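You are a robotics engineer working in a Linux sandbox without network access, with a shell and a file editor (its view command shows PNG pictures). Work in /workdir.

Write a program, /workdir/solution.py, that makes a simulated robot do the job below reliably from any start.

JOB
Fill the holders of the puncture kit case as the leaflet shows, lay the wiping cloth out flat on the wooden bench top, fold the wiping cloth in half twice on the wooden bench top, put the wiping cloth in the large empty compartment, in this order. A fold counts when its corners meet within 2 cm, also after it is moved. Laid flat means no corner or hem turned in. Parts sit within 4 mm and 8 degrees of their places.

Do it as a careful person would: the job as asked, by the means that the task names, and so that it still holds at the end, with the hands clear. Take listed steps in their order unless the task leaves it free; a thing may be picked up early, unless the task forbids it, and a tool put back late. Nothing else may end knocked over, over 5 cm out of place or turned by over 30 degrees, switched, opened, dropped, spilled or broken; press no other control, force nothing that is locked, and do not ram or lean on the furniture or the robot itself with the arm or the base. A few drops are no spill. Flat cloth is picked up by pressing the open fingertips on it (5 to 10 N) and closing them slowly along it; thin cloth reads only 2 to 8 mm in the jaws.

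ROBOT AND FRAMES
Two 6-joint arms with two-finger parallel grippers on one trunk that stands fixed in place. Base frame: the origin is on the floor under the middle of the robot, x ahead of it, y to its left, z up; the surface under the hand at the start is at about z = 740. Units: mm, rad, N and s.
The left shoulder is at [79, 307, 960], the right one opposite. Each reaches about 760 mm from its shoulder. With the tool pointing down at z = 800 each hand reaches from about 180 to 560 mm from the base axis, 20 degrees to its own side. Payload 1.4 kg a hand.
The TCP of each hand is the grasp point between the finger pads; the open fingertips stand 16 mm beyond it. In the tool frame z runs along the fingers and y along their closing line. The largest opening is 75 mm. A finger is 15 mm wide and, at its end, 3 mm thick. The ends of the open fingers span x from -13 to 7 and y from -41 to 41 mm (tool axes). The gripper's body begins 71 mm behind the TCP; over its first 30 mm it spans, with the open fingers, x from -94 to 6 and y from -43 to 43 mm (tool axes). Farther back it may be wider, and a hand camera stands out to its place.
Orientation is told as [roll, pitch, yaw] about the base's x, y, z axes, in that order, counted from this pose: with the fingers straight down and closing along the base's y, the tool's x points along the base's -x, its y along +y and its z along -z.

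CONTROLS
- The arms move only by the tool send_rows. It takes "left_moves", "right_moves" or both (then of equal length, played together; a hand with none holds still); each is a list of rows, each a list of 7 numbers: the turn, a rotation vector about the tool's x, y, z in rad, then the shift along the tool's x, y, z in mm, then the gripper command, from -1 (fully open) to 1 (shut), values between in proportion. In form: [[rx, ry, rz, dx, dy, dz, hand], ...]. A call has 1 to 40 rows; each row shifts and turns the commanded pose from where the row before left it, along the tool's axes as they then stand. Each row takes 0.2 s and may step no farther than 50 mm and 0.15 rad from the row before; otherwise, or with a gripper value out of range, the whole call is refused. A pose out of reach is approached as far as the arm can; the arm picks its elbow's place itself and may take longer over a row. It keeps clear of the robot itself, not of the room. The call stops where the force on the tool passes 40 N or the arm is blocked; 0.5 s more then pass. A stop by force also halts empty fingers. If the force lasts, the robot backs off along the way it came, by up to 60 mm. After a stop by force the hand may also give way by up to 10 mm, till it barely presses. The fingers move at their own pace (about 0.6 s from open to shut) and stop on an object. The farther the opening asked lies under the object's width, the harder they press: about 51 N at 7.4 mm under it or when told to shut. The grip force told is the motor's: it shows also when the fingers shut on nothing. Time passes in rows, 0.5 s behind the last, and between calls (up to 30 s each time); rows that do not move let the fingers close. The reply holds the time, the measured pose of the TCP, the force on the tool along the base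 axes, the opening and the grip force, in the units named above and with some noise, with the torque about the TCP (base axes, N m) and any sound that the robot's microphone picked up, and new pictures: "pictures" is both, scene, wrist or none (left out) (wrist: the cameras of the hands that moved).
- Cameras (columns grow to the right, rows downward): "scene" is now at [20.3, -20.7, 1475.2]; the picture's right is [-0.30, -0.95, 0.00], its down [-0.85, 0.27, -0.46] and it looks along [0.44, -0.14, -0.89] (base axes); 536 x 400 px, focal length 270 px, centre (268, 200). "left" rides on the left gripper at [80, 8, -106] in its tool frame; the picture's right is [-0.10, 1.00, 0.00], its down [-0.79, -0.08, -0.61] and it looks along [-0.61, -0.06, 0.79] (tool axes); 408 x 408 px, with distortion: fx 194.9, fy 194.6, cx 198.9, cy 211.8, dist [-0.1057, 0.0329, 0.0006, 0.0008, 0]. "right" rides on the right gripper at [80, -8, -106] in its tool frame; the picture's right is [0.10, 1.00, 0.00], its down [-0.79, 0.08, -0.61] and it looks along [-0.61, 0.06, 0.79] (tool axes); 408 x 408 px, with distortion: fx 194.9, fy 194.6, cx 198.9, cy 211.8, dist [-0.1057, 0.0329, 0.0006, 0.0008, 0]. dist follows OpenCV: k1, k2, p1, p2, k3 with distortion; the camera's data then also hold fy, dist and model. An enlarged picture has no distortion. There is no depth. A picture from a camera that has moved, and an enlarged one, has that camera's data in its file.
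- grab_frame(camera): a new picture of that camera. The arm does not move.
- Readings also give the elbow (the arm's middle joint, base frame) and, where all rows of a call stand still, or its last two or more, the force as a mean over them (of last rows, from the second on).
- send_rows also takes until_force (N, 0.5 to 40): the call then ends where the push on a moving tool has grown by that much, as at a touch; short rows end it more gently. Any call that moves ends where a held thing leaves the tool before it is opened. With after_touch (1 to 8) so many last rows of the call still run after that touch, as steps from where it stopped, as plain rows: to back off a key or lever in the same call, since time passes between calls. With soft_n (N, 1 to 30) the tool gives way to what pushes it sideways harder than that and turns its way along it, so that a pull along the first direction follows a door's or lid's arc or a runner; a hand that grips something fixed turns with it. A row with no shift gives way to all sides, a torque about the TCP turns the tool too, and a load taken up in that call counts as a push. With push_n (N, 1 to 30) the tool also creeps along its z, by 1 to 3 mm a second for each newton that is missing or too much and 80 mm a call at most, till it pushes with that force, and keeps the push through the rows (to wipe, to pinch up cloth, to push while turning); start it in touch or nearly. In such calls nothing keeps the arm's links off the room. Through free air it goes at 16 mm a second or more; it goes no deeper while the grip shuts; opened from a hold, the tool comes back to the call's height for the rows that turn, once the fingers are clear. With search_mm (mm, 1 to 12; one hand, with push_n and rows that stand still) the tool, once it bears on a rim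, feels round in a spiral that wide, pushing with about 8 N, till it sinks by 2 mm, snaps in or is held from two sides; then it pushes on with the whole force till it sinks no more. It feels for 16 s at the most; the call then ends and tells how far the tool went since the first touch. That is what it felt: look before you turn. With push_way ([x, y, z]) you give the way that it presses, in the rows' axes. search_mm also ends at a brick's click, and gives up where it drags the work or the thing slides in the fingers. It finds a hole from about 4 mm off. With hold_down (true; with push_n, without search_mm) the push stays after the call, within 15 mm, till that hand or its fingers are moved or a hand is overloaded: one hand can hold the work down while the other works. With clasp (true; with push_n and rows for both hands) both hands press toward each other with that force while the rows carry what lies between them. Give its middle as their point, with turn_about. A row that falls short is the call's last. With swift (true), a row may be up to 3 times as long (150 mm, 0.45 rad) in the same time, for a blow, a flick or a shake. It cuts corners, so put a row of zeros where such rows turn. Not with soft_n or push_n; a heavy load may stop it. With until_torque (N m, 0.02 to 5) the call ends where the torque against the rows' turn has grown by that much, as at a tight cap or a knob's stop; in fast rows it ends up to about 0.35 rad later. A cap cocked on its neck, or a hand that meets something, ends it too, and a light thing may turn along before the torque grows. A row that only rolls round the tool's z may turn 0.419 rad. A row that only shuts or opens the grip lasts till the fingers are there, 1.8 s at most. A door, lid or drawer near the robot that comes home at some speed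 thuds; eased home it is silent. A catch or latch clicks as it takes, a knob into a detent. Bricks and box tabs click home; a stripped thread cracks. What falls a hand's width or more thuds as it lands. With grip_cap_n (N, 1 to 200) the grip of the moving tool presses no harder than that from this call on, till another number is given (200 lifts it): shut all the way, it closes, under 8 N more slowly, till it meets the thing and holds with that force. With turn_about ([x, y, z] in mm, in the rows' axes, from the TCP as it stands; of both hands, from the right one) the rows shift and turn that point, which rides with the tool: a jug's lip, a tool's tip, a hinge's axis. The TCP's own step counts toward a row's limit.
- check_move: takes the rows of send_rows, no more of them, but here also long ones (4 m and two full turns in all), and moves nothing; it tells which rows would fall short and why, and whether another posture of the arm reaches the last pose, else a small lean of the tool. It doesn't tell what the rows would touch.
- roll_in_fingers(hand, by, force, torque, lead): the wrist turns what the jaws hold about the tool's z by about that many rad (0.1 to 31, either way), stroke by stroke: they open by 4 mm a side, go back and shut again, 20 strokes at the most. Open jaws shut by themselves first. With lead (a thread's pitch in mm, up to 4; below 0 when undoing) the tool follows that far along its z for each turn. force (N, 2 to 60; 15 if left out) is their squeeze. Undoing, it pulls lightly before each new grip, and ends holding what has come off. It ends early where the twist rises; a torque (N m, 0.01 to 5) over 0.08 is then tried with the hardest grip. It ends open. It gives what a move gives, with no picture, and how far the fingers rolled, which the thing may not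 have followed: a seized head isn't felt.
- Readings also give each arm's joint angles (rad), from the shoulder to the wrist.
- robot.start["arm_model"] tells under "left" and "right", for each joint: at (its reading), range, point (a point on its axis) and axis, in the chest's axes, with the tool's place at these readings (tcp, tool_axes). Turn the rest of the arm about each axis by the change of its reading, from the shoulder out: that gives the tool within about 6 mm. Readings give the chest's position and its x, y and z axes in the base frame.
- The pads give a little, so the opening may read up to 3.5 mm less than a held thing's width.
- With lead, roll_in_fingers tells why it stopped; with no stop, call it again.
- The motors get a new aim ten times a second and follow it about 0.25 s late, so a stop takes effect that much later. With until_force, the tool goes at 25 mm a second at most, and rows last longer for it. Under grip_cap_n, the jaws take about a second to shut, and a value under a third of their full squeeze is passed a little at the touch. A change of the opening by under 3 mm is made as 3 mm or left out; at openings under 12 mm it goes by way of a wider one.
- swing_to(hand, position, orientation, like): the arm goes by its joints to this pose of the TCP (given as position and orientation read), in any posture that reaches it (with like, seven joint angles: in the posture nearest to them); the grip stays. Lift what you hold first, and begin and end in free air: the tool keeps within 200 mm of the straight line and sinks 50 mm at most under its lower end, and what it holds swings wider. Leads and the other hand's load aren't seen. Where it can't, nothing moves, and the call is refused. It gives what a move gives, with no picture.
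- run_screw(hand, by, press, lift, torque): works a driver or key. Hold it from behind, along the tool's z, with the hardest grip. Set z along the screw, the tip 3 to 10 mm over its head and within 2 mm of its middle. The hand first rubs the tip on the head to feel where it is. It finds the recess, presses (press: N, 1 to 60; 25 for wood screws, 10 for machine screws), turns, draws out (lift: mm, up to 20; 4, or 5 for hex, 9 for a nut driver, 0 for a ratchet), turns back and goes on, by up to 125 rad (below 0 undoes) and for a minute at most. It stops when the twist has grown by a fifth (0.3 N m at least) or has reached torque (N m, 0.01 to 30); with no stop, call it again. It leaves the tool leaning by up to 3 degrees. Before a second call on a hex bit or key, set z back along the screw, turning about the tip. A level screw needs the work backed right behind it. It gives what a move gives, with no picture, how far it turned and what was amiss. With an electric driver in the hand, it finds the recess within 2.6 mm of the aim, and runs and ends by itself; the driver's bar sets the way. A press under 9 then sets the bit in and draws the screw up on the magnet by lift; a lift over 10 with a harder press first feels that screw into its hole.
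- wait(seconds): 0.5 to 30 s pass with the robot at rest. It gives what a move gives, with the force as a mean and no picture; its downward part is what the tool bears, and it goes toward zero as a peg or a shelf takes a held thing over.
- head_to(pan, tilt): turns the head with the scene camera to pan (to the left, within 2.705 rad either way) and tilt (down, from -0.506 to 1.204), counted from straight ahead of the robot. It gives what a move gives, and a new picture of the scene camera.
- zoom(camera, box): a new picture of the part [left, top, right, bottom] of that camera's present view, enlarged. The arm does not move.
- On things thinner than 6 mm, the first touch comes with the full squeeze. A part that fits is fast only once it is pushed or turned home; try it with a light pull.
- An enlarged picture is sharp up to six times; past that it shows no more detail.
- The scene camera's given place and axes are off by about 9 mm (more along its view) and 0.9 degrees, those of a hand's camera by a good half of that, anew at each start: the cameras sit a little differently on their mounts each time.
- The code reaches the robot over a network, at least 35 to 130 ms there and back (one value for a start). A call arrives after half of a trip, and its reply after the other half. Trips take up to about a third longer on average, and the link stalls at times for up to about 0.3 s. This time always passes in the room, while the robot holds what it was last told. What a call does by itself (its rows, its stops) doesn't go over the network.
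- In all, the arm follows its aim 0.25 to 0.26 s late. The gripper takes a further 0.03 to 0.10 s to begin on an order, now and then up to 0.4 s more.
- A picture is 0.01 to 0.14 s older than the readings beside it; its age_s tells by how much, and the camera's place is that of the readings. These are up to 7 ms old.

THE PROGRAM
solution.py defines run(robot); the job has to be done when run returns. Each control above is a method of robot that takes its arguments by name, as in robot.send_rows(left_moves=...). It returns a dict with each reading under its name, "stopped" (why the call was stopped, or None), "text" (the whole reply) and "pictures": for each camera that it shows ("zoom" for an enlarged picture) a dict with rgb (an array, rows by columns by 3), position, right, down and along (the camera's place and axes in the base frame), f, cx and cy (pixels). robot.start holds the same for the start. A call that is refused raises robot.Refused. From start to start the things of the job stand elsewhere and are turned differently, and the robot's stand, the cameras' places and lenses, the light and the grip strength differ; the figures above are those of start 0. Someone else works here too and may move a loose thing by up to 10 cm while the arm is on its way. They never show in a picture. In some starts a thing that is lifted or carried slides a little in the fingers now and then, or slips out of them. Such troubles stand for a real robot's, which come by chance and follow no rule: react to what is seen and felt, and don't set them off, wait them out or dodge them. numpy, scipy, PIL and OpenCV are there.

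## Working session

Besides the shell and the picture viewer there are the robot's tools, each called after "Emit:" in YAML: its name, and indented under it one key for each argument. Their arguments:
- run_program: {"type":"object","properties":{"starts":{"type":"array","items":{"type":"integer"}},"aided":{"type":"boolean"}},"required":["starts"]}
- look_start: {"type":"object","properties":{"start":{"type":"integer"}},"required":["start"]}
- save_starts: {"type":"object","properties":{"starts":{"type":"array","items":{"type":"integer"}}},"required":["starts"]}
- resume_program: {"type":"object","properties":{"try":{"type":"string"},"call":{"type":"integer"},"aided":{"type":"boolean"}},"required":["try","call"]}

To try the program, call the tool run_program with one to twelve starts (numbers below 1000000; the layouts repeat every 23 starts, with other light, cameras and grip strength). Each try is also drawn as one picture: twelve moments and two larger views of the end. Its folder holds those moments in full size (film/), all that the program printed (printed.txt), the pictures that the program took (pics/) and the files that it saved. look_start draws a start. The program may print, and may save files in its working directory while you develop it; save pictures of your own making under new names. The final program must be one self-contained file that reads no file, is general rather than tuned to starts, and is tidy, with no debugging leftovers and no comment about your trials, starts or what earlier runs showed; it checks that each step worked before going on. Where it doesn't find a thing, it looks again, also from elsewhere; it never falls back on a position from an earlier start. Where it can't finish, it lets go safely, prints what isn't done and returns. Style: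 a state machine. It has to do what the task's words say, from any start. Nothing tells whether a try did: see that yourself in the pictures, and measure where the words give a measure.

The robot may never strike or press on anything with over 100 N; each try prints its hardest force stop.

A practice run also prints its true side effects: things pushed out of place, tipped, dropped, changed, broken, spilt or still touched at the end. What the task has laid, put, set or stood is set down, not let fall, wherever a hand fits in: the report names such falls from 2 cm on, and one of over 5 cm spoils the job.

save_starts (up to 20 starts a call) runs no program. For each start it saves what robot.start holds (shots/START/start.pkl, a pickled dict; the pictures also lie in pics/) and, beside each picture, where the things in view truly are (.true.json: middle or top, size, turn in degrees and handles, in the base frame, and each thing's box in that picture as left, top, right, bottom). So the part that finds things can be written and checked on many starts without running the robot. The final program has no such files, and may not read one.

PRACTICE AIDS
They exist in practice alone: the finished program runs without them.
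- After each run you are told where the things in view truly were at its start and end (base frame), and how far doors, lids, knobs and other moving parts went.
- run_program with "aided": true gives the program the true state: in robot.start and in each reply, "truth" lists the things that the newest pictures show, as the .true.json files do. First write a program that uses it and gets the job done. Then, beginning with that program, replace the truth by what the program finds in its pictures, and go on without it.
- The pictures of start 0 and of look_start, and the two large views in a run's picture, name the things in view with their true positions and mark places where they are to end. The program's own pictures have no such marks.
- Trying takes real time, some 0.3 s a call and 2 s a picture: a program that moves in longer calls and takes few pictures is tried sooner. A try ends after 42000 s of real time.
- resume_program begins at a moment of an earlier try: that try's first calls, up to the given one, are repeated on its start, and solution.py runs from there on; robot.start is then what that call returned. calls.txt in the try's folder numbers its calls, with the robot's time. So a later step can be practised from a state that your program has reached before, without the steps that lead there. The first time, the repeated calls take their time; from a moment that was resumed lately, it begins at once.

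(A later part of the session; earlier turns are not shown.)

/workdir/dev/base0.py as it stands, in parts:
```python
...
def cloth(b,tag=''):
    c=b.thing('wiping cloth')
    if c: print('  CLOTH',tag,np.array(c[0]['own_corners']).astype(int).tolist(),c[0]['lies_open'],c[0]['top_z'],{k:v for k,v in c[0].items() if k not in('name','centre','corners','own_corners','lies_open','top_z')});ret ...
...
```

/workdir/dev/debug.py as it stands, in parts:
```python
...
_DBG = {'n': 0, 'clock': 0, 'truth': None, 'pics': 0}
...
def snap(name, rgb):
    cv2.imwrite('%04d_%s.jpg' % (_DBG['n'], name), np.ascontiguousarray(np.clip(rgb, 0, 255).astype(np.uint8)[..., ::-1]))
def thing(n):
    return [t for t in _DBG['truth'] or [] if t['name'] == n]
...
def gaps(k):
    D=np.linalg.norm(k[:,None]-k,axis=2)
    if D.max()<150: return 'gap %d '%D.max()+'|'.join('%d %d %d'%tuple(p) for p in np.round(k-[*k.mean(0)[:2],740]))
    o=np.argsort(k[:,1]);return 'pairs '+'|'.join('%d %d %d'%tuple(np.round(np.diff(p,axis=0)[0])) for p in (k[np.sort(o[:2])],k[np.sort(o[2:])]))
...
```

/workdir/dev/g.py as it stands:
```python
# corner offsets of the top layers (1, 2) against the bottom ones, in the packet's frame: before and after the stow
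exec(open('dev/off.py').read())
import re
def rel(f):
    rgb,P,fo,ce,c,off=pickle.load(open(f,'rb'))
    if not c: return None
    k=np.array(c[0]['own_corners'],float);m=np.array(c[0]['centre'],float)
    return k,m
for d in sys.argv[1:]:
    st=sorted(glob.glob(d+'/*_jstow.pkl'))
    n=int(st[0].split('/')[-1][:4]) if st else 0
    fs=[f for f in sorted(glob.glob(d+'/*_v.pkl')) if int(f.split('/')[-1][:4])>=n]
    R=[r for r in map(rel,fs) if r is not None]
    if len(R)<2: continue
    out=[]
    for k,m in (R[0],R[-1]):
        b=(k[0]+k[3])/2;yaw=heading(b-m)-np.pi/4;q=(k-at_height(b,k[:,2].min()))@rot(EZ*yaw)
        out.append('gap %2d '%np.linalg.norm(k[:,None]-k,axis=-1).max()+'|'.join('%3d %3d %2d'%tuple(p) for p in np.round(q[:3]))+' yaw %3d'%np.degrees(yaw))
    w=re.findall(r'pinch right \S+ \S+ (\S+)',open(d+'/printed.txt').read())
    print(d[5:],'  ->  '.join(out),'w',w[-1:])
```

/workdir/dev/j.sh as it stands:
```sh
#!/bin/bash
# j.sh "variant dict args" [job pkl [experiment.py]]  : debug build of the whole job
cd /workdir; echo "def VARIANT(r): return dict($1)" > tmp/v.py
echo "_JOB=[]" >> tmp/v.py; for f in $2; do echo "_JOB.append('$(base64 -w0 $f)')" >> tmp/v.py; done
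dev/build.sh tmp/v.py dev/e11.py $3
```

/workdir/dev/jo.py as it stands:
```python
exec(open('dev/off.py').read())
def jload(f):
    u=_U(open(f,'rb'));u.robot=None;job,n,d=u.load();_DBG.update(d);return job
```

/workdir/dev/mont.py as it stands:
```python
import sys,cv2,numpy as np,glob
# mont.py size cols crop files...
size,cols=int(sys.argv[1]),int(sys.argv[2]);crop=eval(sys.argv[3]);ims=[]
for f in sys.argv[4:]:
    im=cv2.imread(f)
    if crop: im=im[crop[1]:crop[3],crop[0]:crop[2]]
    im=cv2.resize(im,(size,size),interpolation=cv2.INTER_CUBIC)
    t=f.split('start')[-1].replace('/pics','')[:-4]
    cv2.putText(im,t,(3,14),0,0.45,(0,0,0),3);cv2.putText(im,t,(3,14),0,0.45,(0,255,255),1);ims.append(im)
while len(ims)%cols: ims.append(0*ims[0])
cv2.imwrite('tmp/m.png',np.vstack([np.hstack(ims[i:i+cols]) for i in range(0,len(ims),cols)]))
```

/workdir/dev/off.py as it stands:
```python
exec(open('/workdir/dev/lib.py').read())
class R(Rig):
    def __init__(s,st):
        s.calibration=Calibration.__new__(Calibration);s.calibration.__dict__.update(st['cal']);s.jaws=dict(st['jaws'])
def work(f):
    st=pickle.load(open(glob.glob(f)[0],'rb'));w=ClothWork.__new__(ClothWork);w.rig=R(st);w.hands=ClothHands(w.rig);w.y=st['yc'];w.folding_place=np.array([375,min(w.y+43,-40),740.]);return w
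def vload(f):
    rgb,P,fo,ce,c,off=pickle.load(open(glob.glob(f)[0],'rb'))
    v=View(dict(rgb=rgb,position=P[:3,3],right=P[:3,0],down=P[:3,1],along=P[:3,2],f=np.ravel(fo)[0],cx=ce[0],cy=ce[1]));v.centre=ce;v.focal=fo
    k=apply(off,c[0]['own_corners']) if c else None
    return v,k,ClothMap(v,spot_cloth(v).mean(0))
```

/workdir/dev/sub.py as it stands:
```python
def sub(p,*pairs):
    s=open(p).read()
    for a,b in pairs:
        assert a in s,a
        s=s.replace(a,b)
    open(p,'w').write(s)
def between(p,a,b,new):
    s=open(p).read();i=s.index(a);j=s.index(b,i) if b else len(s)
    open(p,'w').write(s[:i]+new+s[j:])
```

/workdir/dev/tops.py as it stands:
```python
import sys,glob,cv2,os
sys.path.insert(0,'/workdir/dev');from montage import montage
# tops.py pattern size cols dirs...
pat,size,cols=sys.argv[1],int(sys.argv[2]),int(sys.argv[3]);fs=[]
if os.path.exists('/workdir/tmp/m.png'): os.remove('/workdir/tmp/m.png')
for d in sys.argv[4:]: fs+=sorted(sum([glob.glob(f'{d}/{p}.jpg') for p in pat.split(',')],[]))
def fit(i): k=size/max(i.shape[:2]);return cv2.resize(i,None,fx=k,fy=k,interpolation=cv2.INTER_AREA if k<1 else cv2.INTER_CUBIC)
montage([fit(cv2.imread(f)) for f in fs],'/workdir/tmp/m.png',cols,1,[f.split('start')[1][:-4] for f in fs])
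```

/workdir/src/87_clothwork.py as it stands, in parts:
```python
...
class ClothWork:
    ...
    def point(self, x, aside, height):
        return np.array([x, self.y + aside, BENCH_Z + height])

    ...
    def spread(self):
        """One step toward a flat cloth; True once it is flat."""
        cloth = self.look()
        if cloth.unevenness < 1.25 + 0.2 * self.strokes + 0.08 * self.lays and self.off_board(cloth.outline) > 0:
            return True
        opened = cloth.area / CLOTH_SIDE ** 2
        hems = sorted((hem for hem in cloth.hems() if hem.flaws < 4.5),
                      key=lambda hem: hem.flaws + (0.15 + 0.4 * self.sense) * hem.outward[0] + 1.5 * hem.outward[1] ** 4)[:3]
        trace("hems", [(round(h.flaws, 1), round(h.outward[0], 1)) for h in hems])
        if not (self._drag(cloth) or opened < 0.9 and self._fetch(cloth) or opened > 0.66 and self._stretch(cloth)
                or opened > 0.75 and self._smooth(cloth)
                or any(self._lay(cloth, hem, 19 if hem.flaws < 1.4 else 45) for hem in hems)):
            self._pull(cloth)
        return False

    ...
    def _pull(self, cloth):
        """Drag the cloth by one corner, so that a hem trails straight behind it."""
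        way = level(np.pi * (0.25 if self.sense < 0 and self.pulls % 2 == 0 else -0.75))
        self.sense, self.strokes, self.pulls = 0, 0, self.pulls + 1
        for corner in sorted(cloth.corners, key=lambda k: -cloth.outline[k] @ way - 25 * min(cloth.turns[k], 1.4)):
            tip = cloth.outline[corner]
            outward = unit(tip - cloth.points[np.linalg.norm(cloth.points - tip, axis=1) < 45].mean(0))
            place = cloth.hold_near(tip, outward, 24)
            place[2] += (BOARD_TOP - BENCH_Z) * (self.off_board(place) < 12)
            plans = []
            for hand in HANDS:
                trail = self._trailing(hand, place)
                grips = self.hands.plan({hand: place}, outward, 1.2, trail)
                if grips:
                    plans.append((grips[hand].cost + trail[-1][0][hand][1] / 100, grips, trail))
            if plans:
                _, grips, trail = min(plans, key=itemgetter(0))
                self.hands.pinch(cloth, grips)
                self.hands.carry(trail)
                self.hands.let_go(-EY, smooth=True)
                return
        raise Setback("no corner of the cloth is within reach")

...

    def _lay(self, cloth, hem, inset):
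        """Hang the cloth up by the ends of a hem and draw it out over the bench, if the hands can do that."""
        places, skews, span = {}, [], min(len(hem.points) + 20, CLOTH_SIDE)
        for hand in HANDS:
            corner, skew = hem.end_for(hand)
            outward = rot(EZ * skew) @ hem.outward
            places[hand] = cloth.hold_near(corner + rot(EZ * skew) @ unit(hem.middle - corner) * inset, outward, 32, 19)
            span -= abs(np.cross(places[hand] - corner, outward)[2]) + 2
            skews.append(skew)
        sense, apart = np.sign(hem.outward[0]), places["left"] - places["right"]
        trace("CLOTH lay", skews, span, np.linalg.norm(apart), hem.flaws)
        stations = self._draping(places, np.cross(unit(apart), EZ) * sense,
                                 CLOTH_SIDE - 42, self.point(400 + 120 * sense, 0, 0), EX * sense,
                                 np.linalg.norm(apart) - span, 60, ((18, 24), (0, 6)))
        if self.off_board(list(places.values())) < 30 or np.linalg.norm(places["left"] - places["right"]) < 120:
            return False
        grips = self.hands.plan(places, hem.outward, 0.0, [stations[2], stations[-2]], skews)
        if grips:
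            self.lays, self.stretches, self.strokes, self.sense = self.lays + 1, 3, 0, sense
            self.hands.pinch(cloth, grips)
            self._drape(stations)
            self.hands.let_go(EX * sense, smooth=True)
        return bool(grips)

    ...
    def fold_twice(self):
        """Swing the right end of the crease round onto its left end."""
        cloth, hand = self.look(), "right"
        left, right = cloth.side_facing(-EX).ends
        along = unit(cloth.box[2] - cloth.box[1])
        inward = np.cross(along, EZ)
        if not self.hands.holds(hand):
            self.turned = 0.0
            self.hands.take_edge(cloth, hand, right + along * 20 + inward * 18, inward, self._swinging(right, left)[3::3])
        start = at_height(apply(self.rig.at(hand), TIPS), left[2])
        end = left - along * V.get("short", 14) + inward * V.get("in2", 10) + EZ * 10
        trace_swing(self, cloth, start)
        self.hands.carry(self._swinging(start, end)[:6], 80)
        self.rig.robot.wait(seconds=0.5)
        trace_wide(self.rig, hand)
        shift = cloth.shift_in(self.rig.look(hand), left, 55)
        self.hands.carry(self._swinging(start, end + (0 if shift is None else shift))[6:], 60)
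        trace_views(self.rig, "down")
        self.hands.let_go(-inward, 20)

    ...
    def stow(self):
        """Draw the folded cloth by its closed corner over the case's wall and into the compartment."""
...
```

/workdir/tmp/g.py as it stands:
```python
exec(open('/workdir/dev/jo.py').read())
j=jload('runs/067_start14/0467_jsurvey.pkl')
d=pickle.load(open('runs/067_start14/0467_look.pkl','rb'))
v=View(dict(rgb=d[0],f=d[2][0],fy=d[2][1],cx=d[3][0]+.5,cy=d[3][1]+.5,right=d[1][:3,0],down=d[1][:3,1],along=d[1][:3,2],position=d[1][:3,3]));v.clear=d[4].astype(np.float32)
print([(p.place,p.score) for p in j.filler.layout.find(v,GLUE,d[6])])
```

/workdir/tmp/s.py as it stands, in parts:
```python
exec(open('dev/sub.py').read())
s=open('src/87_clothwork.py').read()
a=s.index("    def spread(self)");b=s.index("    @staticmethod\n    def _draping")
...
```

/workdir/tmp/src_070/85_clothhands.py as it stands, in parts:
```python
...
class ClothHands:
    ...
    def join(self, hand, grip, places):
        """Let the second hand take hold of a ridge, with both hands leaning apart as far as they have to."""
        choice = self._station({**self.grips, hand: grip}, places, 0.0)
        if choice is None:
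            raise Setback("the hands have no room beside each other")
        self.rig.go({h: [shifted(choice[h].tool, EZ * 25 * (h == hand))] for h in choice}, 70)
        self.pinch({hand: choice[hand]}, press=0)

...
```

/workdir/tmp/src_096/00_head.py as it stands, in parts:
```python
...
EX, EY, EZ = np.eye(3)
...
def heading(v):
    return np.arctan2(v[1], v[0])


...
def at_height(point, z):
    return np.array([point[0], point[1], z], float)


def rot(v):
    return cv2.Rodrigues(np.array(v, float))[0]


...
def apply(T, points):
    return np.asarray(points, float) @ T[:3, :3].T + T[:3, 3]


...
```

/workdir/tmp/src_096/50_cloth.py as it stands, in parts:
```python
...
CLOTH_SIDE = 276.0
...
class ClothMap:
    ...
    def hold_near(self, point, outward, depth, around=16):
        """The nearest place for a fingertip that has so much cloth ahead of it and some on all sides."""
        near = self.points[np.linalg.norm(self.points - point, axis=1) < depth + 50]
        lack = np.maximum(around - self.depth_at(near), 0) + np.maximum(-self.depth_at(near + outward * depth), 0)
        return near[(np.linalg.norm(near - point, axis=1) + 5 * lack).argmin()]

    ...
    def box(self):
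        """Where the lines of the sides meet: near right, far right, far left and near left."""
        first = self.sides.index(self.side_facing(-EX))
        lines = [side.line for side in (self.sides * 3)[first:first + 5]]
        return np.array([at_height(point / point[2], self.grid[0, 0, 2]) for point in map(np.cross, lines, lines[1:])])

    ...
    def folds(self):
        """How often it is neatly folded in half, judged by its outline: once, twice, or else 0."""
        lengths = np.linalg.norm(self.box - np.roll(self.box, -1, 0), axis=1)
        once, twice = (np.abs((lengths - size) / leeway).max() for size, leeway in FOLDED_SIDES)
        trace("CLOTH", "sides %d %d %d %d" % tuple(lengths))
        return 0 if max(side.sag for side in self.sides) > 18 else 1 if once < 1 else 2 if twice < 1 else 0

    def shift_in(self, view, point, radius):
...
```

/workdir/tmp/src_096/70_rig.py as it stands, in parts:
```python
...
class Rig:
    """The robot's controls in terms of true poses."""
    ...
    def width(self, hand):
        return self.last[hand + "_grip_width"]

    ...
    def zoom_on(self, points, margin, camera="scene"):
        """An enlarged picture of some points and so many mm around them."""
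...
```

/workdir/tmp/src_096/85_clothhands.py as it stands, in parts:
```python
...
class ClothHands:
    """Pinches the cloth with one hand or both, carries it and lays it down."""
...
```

```bash
cd /workdir && d=runs/097_start71; e=runs/097_start74; python3 dev/mont.py 300 5 None $d/0191_top.jpg $d/0209_top.jpg $d/0219_hand.jpg $d/0225_hand.jpg $d/0246_top.jpg $(ls $e/*top.jpg | tail -6 | head -1) $(ls $e/*top.jpg | tail -3 | head -1) $(ls $e/*hand.jpg | tail -2) $(ls $e/*top.jpg | tail -1); sed -n 34,61p dev/debug.py; sed -n 95,135p dev/debug.py
```

```text
def _tc():
    c=thing('wiping cloth')
    return apply(_DBG.get('off',np.eye(4)),c[0]['own_corners']) if c else None
def true_near(p):
    k=_tc()
    return '' if k is None else (k-p)[np.linalg.norm(k-p,axis=1).argmin()].astype(int)
def trace_cloth(m):
    k=_tc();c=thing('wiping cloth')
    trace('CLOTH',m.area//1000,'u',round(m.unevenness,1),'' if k is None else '%.2f top %d '%(c[0]['lies_open'],c[0]['top_z']-740)+('|'.join('%d %d %d'%tuple(p) for p in k-[0,0,740]) if m.area>66000 else ''))
    if V.get('fold') and k is not None and m.area<60000: trace('CLOTH',gaps(k))
    snap('top',m.rgb[::-1,::-1][110:-110,110:-110])
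    v=m.view;dump('v',(v.rgb.astype(np.uint8),v.pose,v.focal,v.centre,c,_DBG.get('off')))
def trace_map(m,p):
    im=m.rgb.copy();q=(p-m.grid[0,0]).astype(int);cv2.circle(im,(int(q[1]),int(q[0])),3,(0,255,0),1);snap('map',im[::-1,::-1])
def trace_hand(rig,h,T=None):
    if V.get('mid') and rig.jaws[h]>35 and T is not None:
        v=rig.look(h);k=_tc();t=apply(rig.at(h),TIPS);dump('press',(v.rgb.astype(np.uint8),v.pose,v.focal,v.centre,k,t));trace('CLOTH',h[0]+'(%d %d %d)'%tuple(np.round(t-apply(T,TIPS))))
    if V.get('pics'): snap('hand',rig.zoom(h,[120,140,280,300]).rgb)
def trace_hang(rig):
    if _tc() is None: return
    rig.robot.grab_frame(camera='right')
    if V.get('pics'):
        for h in HANDS:
            if rig.jaws[h]==0: snap('hand',rig.zoom(h,[100,40,300,240]).rgb)
    if V.get('hangpic') and not V.get('fold'):
        k=_tc();snap('hang',rig.zoom_on(k[np.argsort(k[:,2])[:2]]+[0,0,30],60).rgb)
    if V.get('fold'): trace('CLOTH hang',gaps(_tc()))
    trace('HELD',[(h,rig.width(h),true_near(apply(rig.at(h),TIPS)).tolist()) for h in HANDS if rig.jaws[h]==0])
def trace_end(job):
    rig=job.rig;C=rig.calibration.case();c=apply(C,[95,0,0]);rig.turn_head(heading(c),1.0);m=ClothMap(rig.zoom_on(c,150),c,z=752);trace_cloth(m)
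    if thing('puncture kit case'):
        rig.look('scene');trace('END',[true_part(k,i) for k in KINDS for i in range(len(k.seats))])
def tc(rig,tag,cam='right'):
    if _tc() is None: return
    rig.robot.grab_frame(camera=cam);trace('CLOTH',tag,gaps(_tc()))
def gaps(k):
    D=np.linalg.norm(k[:,None]-k,axis=2)
    if D.max()<150: return 'gap %d '%D.max()+'|'.join('%d %d %d'%tuple(p) for p in np.round(k-[*k.mean(0)[:2],740]))
    o=np.argsort(k[:,1]);return 'pairs '+'|'.join('%d %d %d'%tuple(np.round(np.diff(p,axis=0)[0])) for p in (k[np.sort(o[:2])],k[np.sort(o[2:])]))
def trace_wide(rig,h):
    if V.get('pics'): snap('hand',rig.look(h).rgb)
def trace_views(rig,tag,h='right'):
    if _tc() is None: return
    v=rig.look(h);t=apply(rig.at(h),TIPS);s=rig.zoom_on(t+[50,-60,0],130)
    dump(tag,([(w.rgb.astype(np.uint8),w.pose,w.focal,w.centre,w.dist,w.clear>0) for w in (v,s)],_tc(),rig.at(h)))
    trace('CLOTH',tag,gaps(_tc()))
def trace_swing(w,cloth,start):
    rig=w.rig
    if _tc() is None: return
    trace('CLOTH held %d %d'%tuple((start-cloth.box[0])[:2]))
    if not V.get('swing'): return
    k0=_tc()[0];old=ClothHands.carry
    if V['swing']>1:
        rig.jaws['left']=75.0;rig.travel('left',tips_pose([k0[0]+25,k0[1]+130,790],-1.75,0.5));rig.look('left')
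    def carry(s,sts,speed=100.0):
        for st in sts:
            old(s,[st],speed);rig.robot.grab_frame(camera='right');k=_tc()
            trace('SW','|'.join('%d %d %d'%tuple(p) for p in np.round(k-k0)))
            if V['swing']>1: snap('sw',rig.zoom_on(k[1:3].mean(0)+EZ*15,60,'left').rgb[::-1,::-1])
    ClothHands.carry=carry
```

View /workdir/tmp/m.png

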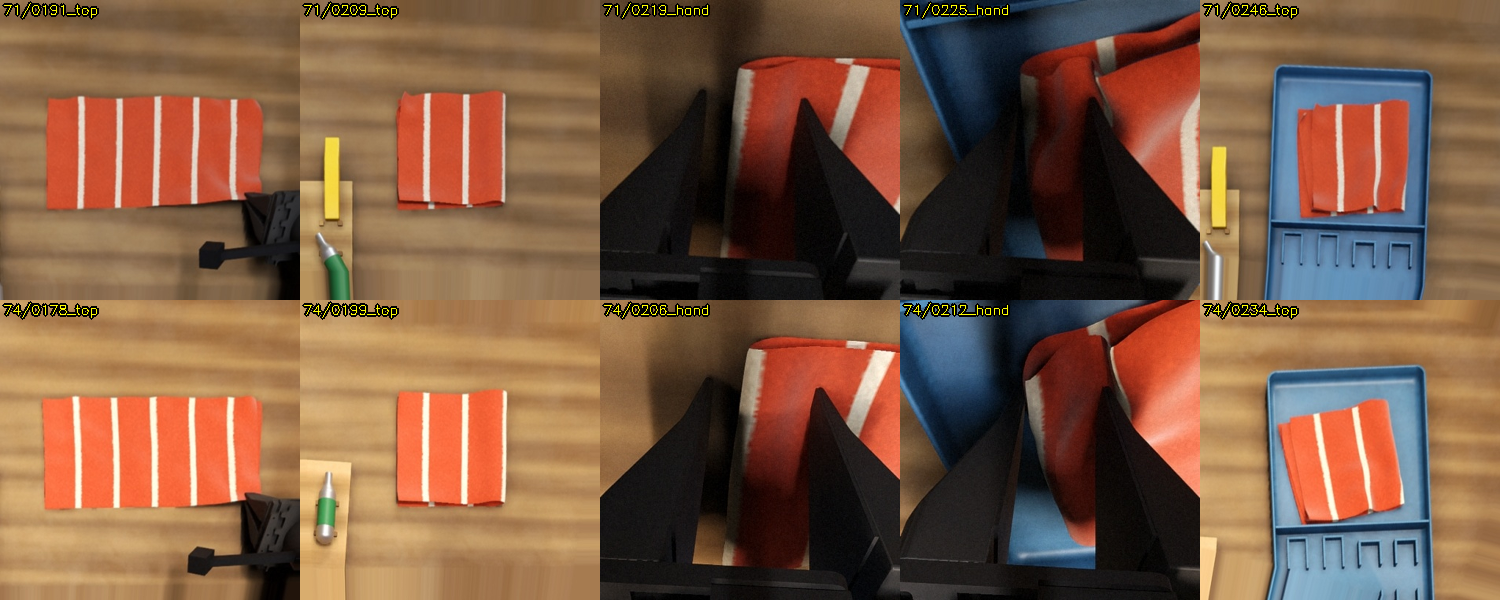

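```bash
cd /workdir && cat > tmp/t9.py <<'E'
exec(open('dev/off.py').read())
trace=lambda *a,**k:None
for d in sorted(glob.glob('runs/09[0127]*')):
    for j in sorted(glob.glob(d+'/*_jinspect.pkl')):
        n=int(j.split('/')[-1][:4]);fs=[f for f in sorted(glob.glob(d+'/*_v.pkl')) if int(f.split('/')[-1][:4])>=n]
        v,k,c=vload(fs[0]);L=np.linalg.norm(c.box-np.roll(c.box,-1,0),axis=1)
        r=c.area/cv2.contourArea(c.box[:,:2].astype(np.float32))
        if '097' in d or not c.folds or k is not None and 'gap' in gaps(k) and int(gaps(k).split()[1])>20: print(fs[0][5:-6],c.folds,L.astype(int),[int(s.sag) for s in c.sides],'%.3f'%r,k is not None and gaps(k)[:26])
E
python3 tmp/t9.py
```

```text
092_start47/0833 2 [148 132 137 131] [2, 1, 5, 7] 1.013 gap 27 7 -1 3|-18 2 13|4 1
092_start50/0504 2 [149 138 157 129] [1, 3, 3, 15] 1.006 gap 26 -10 9 4|9 -8 4|10 -
092_start58/0590 2 [148 129 144 142] [3, 9, 3, 2] 1.009 gap 57 7 7 4|-25 -29 3|12 
092_start66/0742 0 [145 150 136 143] [5, 2, 6, 5] 1.004 gap 28 2 -12 3|-4 14 1|-2 
092_start66/1159 0 [144 289 119 264] [7, 4, 16, 3] 1.004 pairs 6 19 3|-34 -33 0
097_start70/0210 1 [136 275 140 272] [11, 6, 4, 1] 1.001 pairs -1 -6 -4|-1 -2 -4
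097_start70/0228 2 [143 132 141 133] [6, 3, 1, 4] 1.015 gap 16 2 3 3|-6 0 13|2 -2 
097_start71/0191 1 [131 276 143 268] [3, 7, 7, 6] 1.000 pairs -1 -3 -3|-2 -1 -2
097_start71/0209 2 [143 134 148 133] [8, 3, 0, 3] 1.012 gap 17 3 4 4|-8 -2 13|5 -6
097_start74/0178 1 [134 277 140 270] [1, 9, 2, 6] 1.005 pairs -1 -8 -1|-2 -4 -4
097_start74/0196 2 [144 133 142 132] [3, 2, 1, 5] 1.018 gap 13 1 3 4|-3 -1 11|1 1 
097_start75/0174 1 [132 279 140 275] [2, 9, 2, 6] 1.003 pairs -2 -6 -1|5 -6 -4
097_start75/0192 2 [144 136 141 133] [3, 2, 1, 4] 1.016 gap 13 -2 2 3|-2 0 9|2 1 1
097_start78/0165 1 [135 278 141 269] [1, 10, 2, 4] 1.004 pairs 0 -3 -3|-1 -6 -4
097_start78/0183 2 [144 135 139 136] [2, 1, 2, 1] 1.018 gap 7 2 3 4|-3 0 5|0 0 7|1
097_start79/0157 1 [135 277 142 273] [0, 12, 2, 5] 1.001 pairs 2 -8 -3|-1 -1 -4
097_start79/0261 1 [132 273 142 281] [10, 1, 5, 2] 1.000 pairs 1 -5 -7|1 -2 -1
097_start79/0279 2 [146 133 139 135] [3, 1, 2, 2] 1.015 gap 9 0 0 3|-4 3 5|1 1 5|2
097_start80/0179 1 [135 276 141 271] [2, 13, 2, 4] 0.999 pairs -2 -3 -1|-2 0 -3
097_start80/0451 1 [123 282 144 278] [9, 2, 4, 2] 1.001 pairs -1 -5 3|1 -5 1
097_start82/0158 1 [129 277 144 268] [15, 3, 6, 1] 1.001 pairs -2 -7 -2|-3 -3 -2
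097_start82/0176 2 [144 133 142 134] [2, 1, 3, 5] 1.020 gap 10 1 4 3|-2 -1 8|3 -2 
097_start83/0281 1 [137 275 143 274] [1, 12, 10, 2] 1.002 pairs -1 -9 -1|-2 -3 -3
097_start83/0837 0 [125 289 128 269] [2, 7, 1, 11] 1.005 pairs 1 -10 8|4 -18 -2
097_start88/0144 1 [135 280 140 263] [11, 1, 9, 1] 1.002 pairs -2 -9 -1|-1 -4 -4
097_start88/0162 2 [145 132 139 135] [2, 1, 4, 3] 1.020 gap 15 3 4 4|-5 -3 12|0 1 
097_start89/0165 1 [134 279 140 266] [1, 9, 1, 6] 1.002 pairs 1 -6 -2|-2 -4 -3
097_start89/0183 2 [144 135 138 134] [2, 1, 4, 2] 1.017 gap 7 2 2 3|-5 -1 4|1 1 6|
097_start90/0138 1 [135 278 141 268] [11, 1, 6, 1] 1.003 pairs -2 -7 -2|-1 -2 -4
097_start90/0697 0 [148 272 119 277] [3, 16, 3, 7] 0.987 pairs 25 1 -3|24 5 0
097_start90/0974 1 [121 276 129 272] [7, 7, 2, 7] 1.016 pairs 3 1 -9|-37 -17 0
```

```bash
cd /workdir && cat > tmp/ed.py <<'E'
exec(open('dev/sub.py').read())
sub('src/50_cloth.py',
('''        return 0 if max(side.sag for side in self.sides) > 18 else 1 if once < 1 else 2 if twice < 1 else 0
''','''        ragged = abs(cv2.contourArea(self.box[:, :2].astype(np.float32)) / self.area - 1) > 0.06
        return 0 if ragged else 1 if once < 1 else 2 if twice < 1 else 0
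'''))
E
python3 tmp/ed.py; cat > tmp/x10.py <<'E'
def rel(rig,tag):
    rig.robot.grab_frame(camera='right');c=thing('wiping cloth')[0]
    k=np.array(c['own_corners'],float);m=np.array(c['centre'],float)
    b=(k[0]+k[3])/2;yaw=heading(b-m)-np.pi/4;q=(k-at_height(b,k[:,2].min()))@rot(EZ*yaw)
    trace('REL',tag,'gap %2d '%np.linalg.norm(k[:,None]-k,axis=-1).max()+'|'.join('%3d %3d %2d'%tuple(p) for p in np.round(q[1:3]))+' yaw %3d'%np.degrees(yaw),rig.width('right'))
    snap('st',rig.zoom_on(apply(_DBG['off'],m),125).rgb)
def main(job):
    rig=job.rig;old=ClothHands.carry;oj=Rig.work_jaws
    def wj(s,*a,**k): oj(s,*a,**k);rel(rig,'jaws')
    Rig.work_jaws=wj
    def carry(s,sts,speed=100.0):
        rel(rig,'lifted')
        for i in range(0,len(sts),2):
            old(s,sts[i:i+2],speed);rel(rig,str(i))
    ClothHands.carry=carry
    job.cloth.stow();rel(rig,'end')
E
dev/j.sh "pics=1" "runs/097_start74/0196_jstow.pkl runs/097_start71/0209_jstow.pkl" tmp/x10.py
```

```text
(no output)
```

Emit:
resume_program:
  try: "097_start74"
  call: 196
  aided: true

```text
start 74: the program ran to its end; ended at 284 s after 45 calls; force stops 0; side effects: none; picture: runs/098_start74/film.png
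truly, at the start (base frame, mm): puncture kit case middle [438.0, -147.0, 751.0], turned -87.0 degrees; tyre lever middle [327.0, 201.0, 755.0], turned -78.0 degrees; tyre lever middle [369.0, 103.0, 755.0], turned -94.0 degrees; gas cartridge middle [371.0, 147.0, 760.0], turned -94.0 degrees; gas cartridge middle [366.0, 57.0, 760.0], turned -94.0 degrees; patch tin middle [254.0, 51.0, 760.0], turned -81.0 degrees; spoke key middle [264.0, 117.0, 757.0], turned 52.0 degrees; glue bottle middle [227.0, 219.0, 775.0], turned 13.0 degrees; wiping cloth middle [609.0, 244.0, 756.0], its own corners [[634.0, 284.0, 741.0], [673.0, 223.0, 741.0], [537.0, 170.0, 741.0], [514.0, 338.0, 734.0]], 28% lying open; wooden bench top top [590.0, -300.0, 740.0], turned -90.0 degrees; large empty compartment top [533.0, -142.0, 744.0], turned -87.0 degrees; puncture parts board middle [310.0, 129.0, 746.0], turned -94.0 degrees
truly, at the end (base frame, mm): puncture kit case middle [412.0, -535.0, 751.0], turned -87.0 degrees; tyre lever middle [327.0, 201.0, 755.0], turned -78.0 degrees; tyre lever middle [369.0, 103.0, 755.0], turned -94.0 degrees; gas cartridge middle [371.0, 147.0, 760.0], turned -94.0 degrees; gas cartridge middle [366.0, 57.0, 760.0], turned -94.0 degrees; patch tin middle [254.0, 51.0, 760.0], turned -81.0 degrees; spoke key middle [264.0, 117.0, 757.0], turned 52.0 degrees; glue bottle middle [227.0, 219.0, 775.0], turned 13.0 degrees; wiping cloth middle [497.0, -526.0, 748.0], its own corners [[544.0, -442.0, 748.0], [537.0, -448.0, 758.0], [546.0, -457.0, 752.0], [544.0, -445.0, 745.0]], 26% lying open; wooden bench top top [590.0, -300.0, 740.0], turned -90.0 degrees; large empty compartment top [508.0, -530.0, 744.0], turned -87.0 degrees; teal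 club shirt middle [698.0, -802.0, 775.0], its own corners (two of the hem, then the upper outer ends) [[758.0, -777.0, 741.0], [708.0, -824.0, 741.0], [593.0, -791.0, 741.0], [674.0, -762.0, 741.0]], the middle of its top edge [683.0, -780.0, 817.0], 17% lying open; puncture parts board middle [310.0, 129.0, 746.0], turned -94.0 degrees; torch middle [439.0, 694.0, 970.0], turned 1.0 degrees
```

Emit:
resume_program:
  try: "097_start71"
  call: 209
  aided: true

```text
start 71: the program ran to its end; ended at 320 s after 43 calls; force stops 0; side effects: none; picture: runs/099_start71/film.png
truly, at the start (base frame, mm): puncture kit case middle [339.0, -52.0, 751.0], turned -91.0 degrees; tyre lever middle [395.0, 105.0, 755.0], turned -90.0 degrees; tyre lever middle [330.0, 153.0, 755.0], turned -90.0 degrees; gas cartridge middle [330.0, 197.0, 760.0], turned -90.0 degrees; gas cartridge middle [284.0, 100.0, 760.0], turned -61.0 degrees; patch tin middle [349.0, 258.0, 760.0], turned -45.0 degrees; spoke key middle [248.0, 238.0, 757.0], turned 10.0 degrees; glue bottle middle [182.0, 129.0, 775.0], turned -170.0 degrees; wiping cloth middle [555.0, 296.0, 757.0], its own corners [[578.0, 324.0, 744.0], [626.0, 273.0, 741.0], [494.0, 244.0, 741.0], [462.0, 387.0, 739.0]], 27% lying open; wooden bench top top [540.0, -250.0, 740.0], turned -90.0 degrees; large empty compartment top [435.0, -54.0, 744.0], turned -91.0 degrees; puncture parts board middle [270.0, 175.0, 746.0], turned -90.0 degrees
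truly, at the end (base frame, mm): puncture kit case middle [400.0, -477.0, 751.0], turned -91.0 degrees; tyre lever middle [395.0, 105.0, 755.0], turned -90.0 degrees; tyre lever middle [330.0, 153.0, 755.0], turned -90.0 degrees; gas cartridge middle [330.0, 197.0, 760.0], turned -90.0 degrees; gas cartridge middle [284.0, 100.0, 760.0], turned -61.0 degrees; patch tin middle [349.0, 258.0, 760.0], turned -45.0 degrees; spoke key middle [248.0, 238.0, 757.0], turned 10.0 degrees; glue bottle middle [182.0, 129.0, 775.0], turned -170.0 degrees; wiping cloth middle [494.0, -487.0, 748.0], its own corners [[565.0, -425.0, 748.0], [552.0, -434.0, 758.0], [562.0, -445.0, 760.0], [564.0, -426.0, 746.0]], 26% lying open; wooden bench top top [540.0, -250.0, 740.0], turned -90.0 degrees; large empty compartment top [496.0, -479.0, 744.0], turned -91.0 degrees; teal club shirt middle [648.0, -752.0, 775.0], its own corners (two of the hem, then the upper outer ends) [[708.0, -727.0, 741.0], [658.0, -774.0, 741.0], [543.0, -741.0, 741.0], [624.0, -712.0, 741.0]], the middle of its top edge [633.0, -730.0, 817.0], 17% lying open; puncture parts board middle [270.0, 175.0, 746.0], turned -90.0 degrees
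```

```bash
cd /workdir; grep -h REL runs/098*/printed.txt runs/099*/printed.txt; python3 dev/tops.py '*st' 200 9 runs/098* runs/099*
```

```text
[211 266s] REL jaws gap 13  -3  -1 10| -2  -2 13 yaw  -1 8.5
[214 267s] REL lifted gap 13  -4  -2 10| -2  -2 13 yaw  -3 7.8
[217 270s] REL 0 gap 11  -4   0 10| -3  -2 11 yaw  39 7.5
[220 272s] REL 2 gap 14  -7  -2 13| -2  -9  8 yaw  57 3.1
[223 273s] REL 4 gap 14  -6  -1 13| -1  -9  8 yaw  51 3.1
[226 275s] REL 6 gap 14  -6  -1 13| -1  -9  8 yaw  40 3.1
[229 278s] REL 8 gap 13  -5   2 10|  0  -8  9 yaw  28 3.1
[232 280s] REL 10 gap 15  -8  -2 13| -3 -13  8 yaw  15 3.4
[236 282s] REL jaws gap 14  -8  -2 13| -2 -12  7 yaw  15 29.6
[240 284s] REL end gap 15  -8  -2 13| -2 -14  7 yaw  15 29.6
[222 300s] REL jaws gap 20  -9  -5 11|  0 -15 14 yaw   0 4.3
[225 301s] REL lifted gap 20  -9  -5 11|  0 -15 14 yaw   0 3.6
[228 304s] REL 0 gap 21  -8  -6 11|  0 -17 14 yaw  35 3.3
[231 306s] REL 2 gap 20  -9  -6 11|  0 -16 14 yaw  42 3.3
[234 308s] REL 4 gap 20  -9  -6 11|  0 -16 14 yaw  35 3.3
[237 310s] REL 6 gap 20  -9  -6 11|  1 -15 14 yaw  18 3.3
[240 312s] REL 8 gap 32  -7  -2 20|  2 -13 30 yaw   7 3.3
[243 315s] REL 10 gap 23 -12 -10 12| -3 -20 14 yaw  -4 3.3
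[247 317s] REL jaws gap 22 -12  -9 12| -1 -19 14 yaw  -3 29.7
[251 319s] REL end gap 23 -12  -9 12| -1 -20 14 yaw  -3 29.7
```

View /workdir/tmp/m.png

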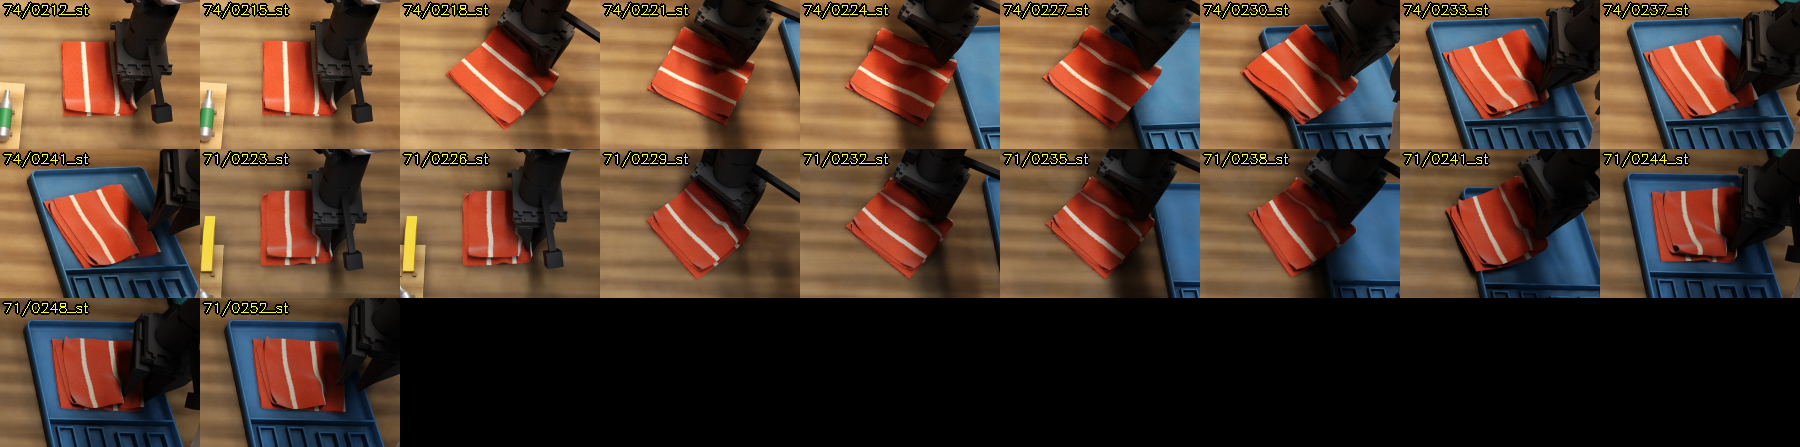

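```bash
cd /workdir && for s in 79 80 83 90; do grep -A22 -m1 "STATE reopen" <(grep -v "~\[" runs/097_start$s/printed.txt | grep -E "STATE reopen|hems|pinch") | cut -c1-110 | head -12 | tr '\n' ' '; echo; done; python3 dev/mont.py 150 12 None $(ls runs/097_start80/*top.jpg | sed -n 10,33p) $(ls runs/097_start90/*top.jpg | sed -n 8,31p)
```

```text
[157 214s] STATE reopen [166 226s] hems [(0.5, 1.0), (0.2, -1.0)] [180 242s] hems [(0.4, 1.0), (0.4, -1.0)] [195 264s] pinch left -1.61 0.16 2.0 [195 264s] pinch right -1.61 -0.16 2.4 [212 292s] hems [(0.2, -1.0), (0.8, 1.0), (0.5, -0.1)] [246 337s] pinch left -1.47 0.24 2.0 [246 337s] pinch right -1.47 0.0 2.0 [291 390s] pinch right -0.03 0.0 8.0 
[179 238s] STATE reopen [188 250s] hems [(0.6, 1.0), (0.5, -1.0)] [204 269s] hems [(0.6, 1.0), (0.3, -1.0)] [217 291s] pinch left -1.6 0.24 3.4 [217 291s] pinch right -1.6 -0.16 4.8 [233 318s] hems [(0.4, -1.0), (0.9, 1.0)] [250 339s] hems [(0.4, -1.0), (0.7, 1.0)] [264 358s] pinch left -1.61 0.16 1.8 [264 358s] pinch right -1.61 -0.16 2.0 [280 385s] hems [(0.3, 1.0), (0.8, -1.0)] [293 410s] pinch left -1.64 0.16 2.2 [293 410s] pinch right -1.64 -0.16 2.0 
[281 386s] STATE reopen [290 398s] hems [(0.4, -1.0), (1.1, 1.0), (4.5, -0.0)] [305 417s] hems [(0.4, -1.0), (1.4, 1.0)] [319 442s] pinch left -1.56 0.16 3.8 [319 442s] pinch right -1.56 -0.08 3.5 [335 470s] hems [(0.9, -1.0), (1.6, 1.0), (4.3, 1.0)] [349 491s] pinch left -1.59 0.16 3.5 [349 491s] pinch right -1.59 -0.08 5.0 [365 519s] hems [(0.6, -1.0), (1.3, 1.0)] [378 548s] pinch left -1.59 0.16 3.5 [378 548s] pinch right -1.59 -0.16 5.8 [394 576s] hems [(0.5, -1.0), (1.2, 1.0)] 
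[138 200s] STATE reopen [147 212s] hems [(0.6, 1.0), (0.3, -1.0)] [162 230s] hems [(0.4, 1.0), (0.4, -1.0)] [176 254s] pinch left -1.6 0.16 3.8 [176 254s] pinch right -1.6 -0.08 2.4 [192 281s] hems [(1.1, -1.0), (1.4, 1.0)] [206 299s] hems [(0.6, -1.0), (1.2, 1.0)] [224 330s] pinch left -1.43 0.16 3.5 [224 330s] pinch right -1.43 -0.08 3.1 [240 358s] hems [(0.5, -1.0), (2.1, 1.0)] [253 388s] pinch left -1.63 0.16 3.5 [253 388s] pinch right -1.63 -0.16 3.5 
```

View /workdir/tmp/m.png

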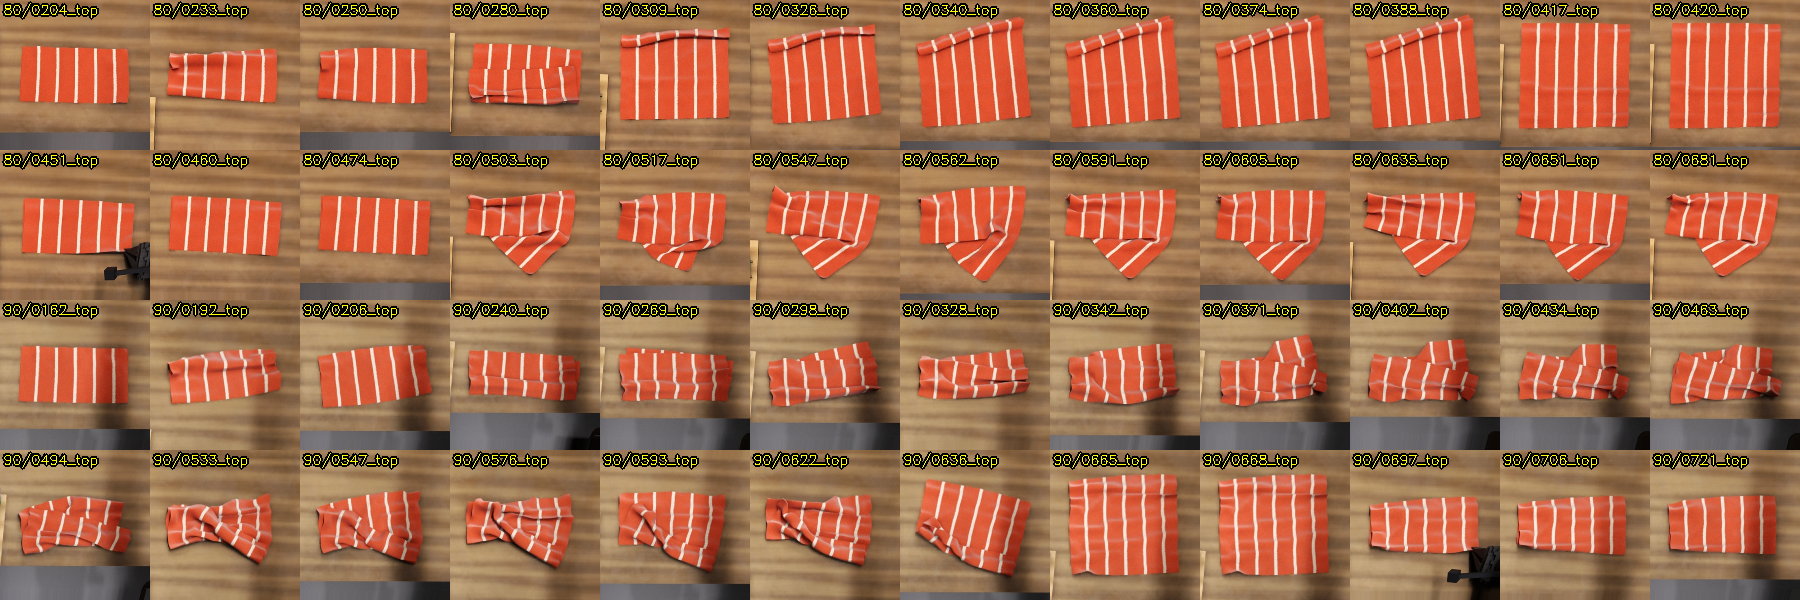

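```bash
cd /workdir && cat > tmp/ed.py <<'E'
exec(open('dev/sub.py').read())
sub('src/87_clothwork.py',
('''                or any(self._lay(cloth, hem, 19 if hem.flaws < 1.4 else 45) for hem in hems)):''',
'''                or (opened > 0.7 or self.lays < 3 * self.pulls + 3) and any(self._lay(cloth, hem, opened < 0.7) for hem in hems)):'''),
('''    def _lay(self, cloth, hem, inset):
        """Hang the cloth up by the ends of a hem and draw it out over the bench, if the hands can do that."""
        places,''','''    def _lay(self, cloth, hem, doubled):
        """Hang the cloth up by the ends of a hem and draw it out over the bench, if the hands can do that.

        A doubled cloth is pinched far from its edges, where the fingers take the top layer alone.
        """
        inset, depth, around = (50, 55, 45) if doubled else (19 if hem.flaws < 1.4 else 45, 32, 19)
        places,'''),
('''* inset, outward, 32, 19)''','''* inset, outward, depth, around)'''),
('''                                 CLOTH_SIDE - 42, self.point(400 + 120 * sense, 0, 0), EX * sense,''',
'''                                 CLOTH_SIDE - depth - 10, self.point(400 + (152 - depth) * sense, 0, 0), EX * sense,'''),
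('''        self.sense, self.strokes, self.pulls = 0, 0, self.pulls + 1
''','''        around = 50 if cloth.area < 0.3 * CLOTH_SIDE ** 2 else 16
        self.sense, self.strokes, self.pulls = 0, 0, self.pulls + 1
'''),
('''cloth.hold_near(tip, outward, 24)''','''cloth.hold_near(tip, outward, 24, around)'''),
('V.get("short", 14)','V.get("short", 6)'),('V.get("in2", 10)','V.get("in2", 13)'))
sub('src/50_cloth.py',('''axis=1) < depth + 50]''','''axis=1) < depth + around + 32]'''))
E
python3 tmp/ed.py; dev/j.sh "pics=1"
```

```text
(no output)
```

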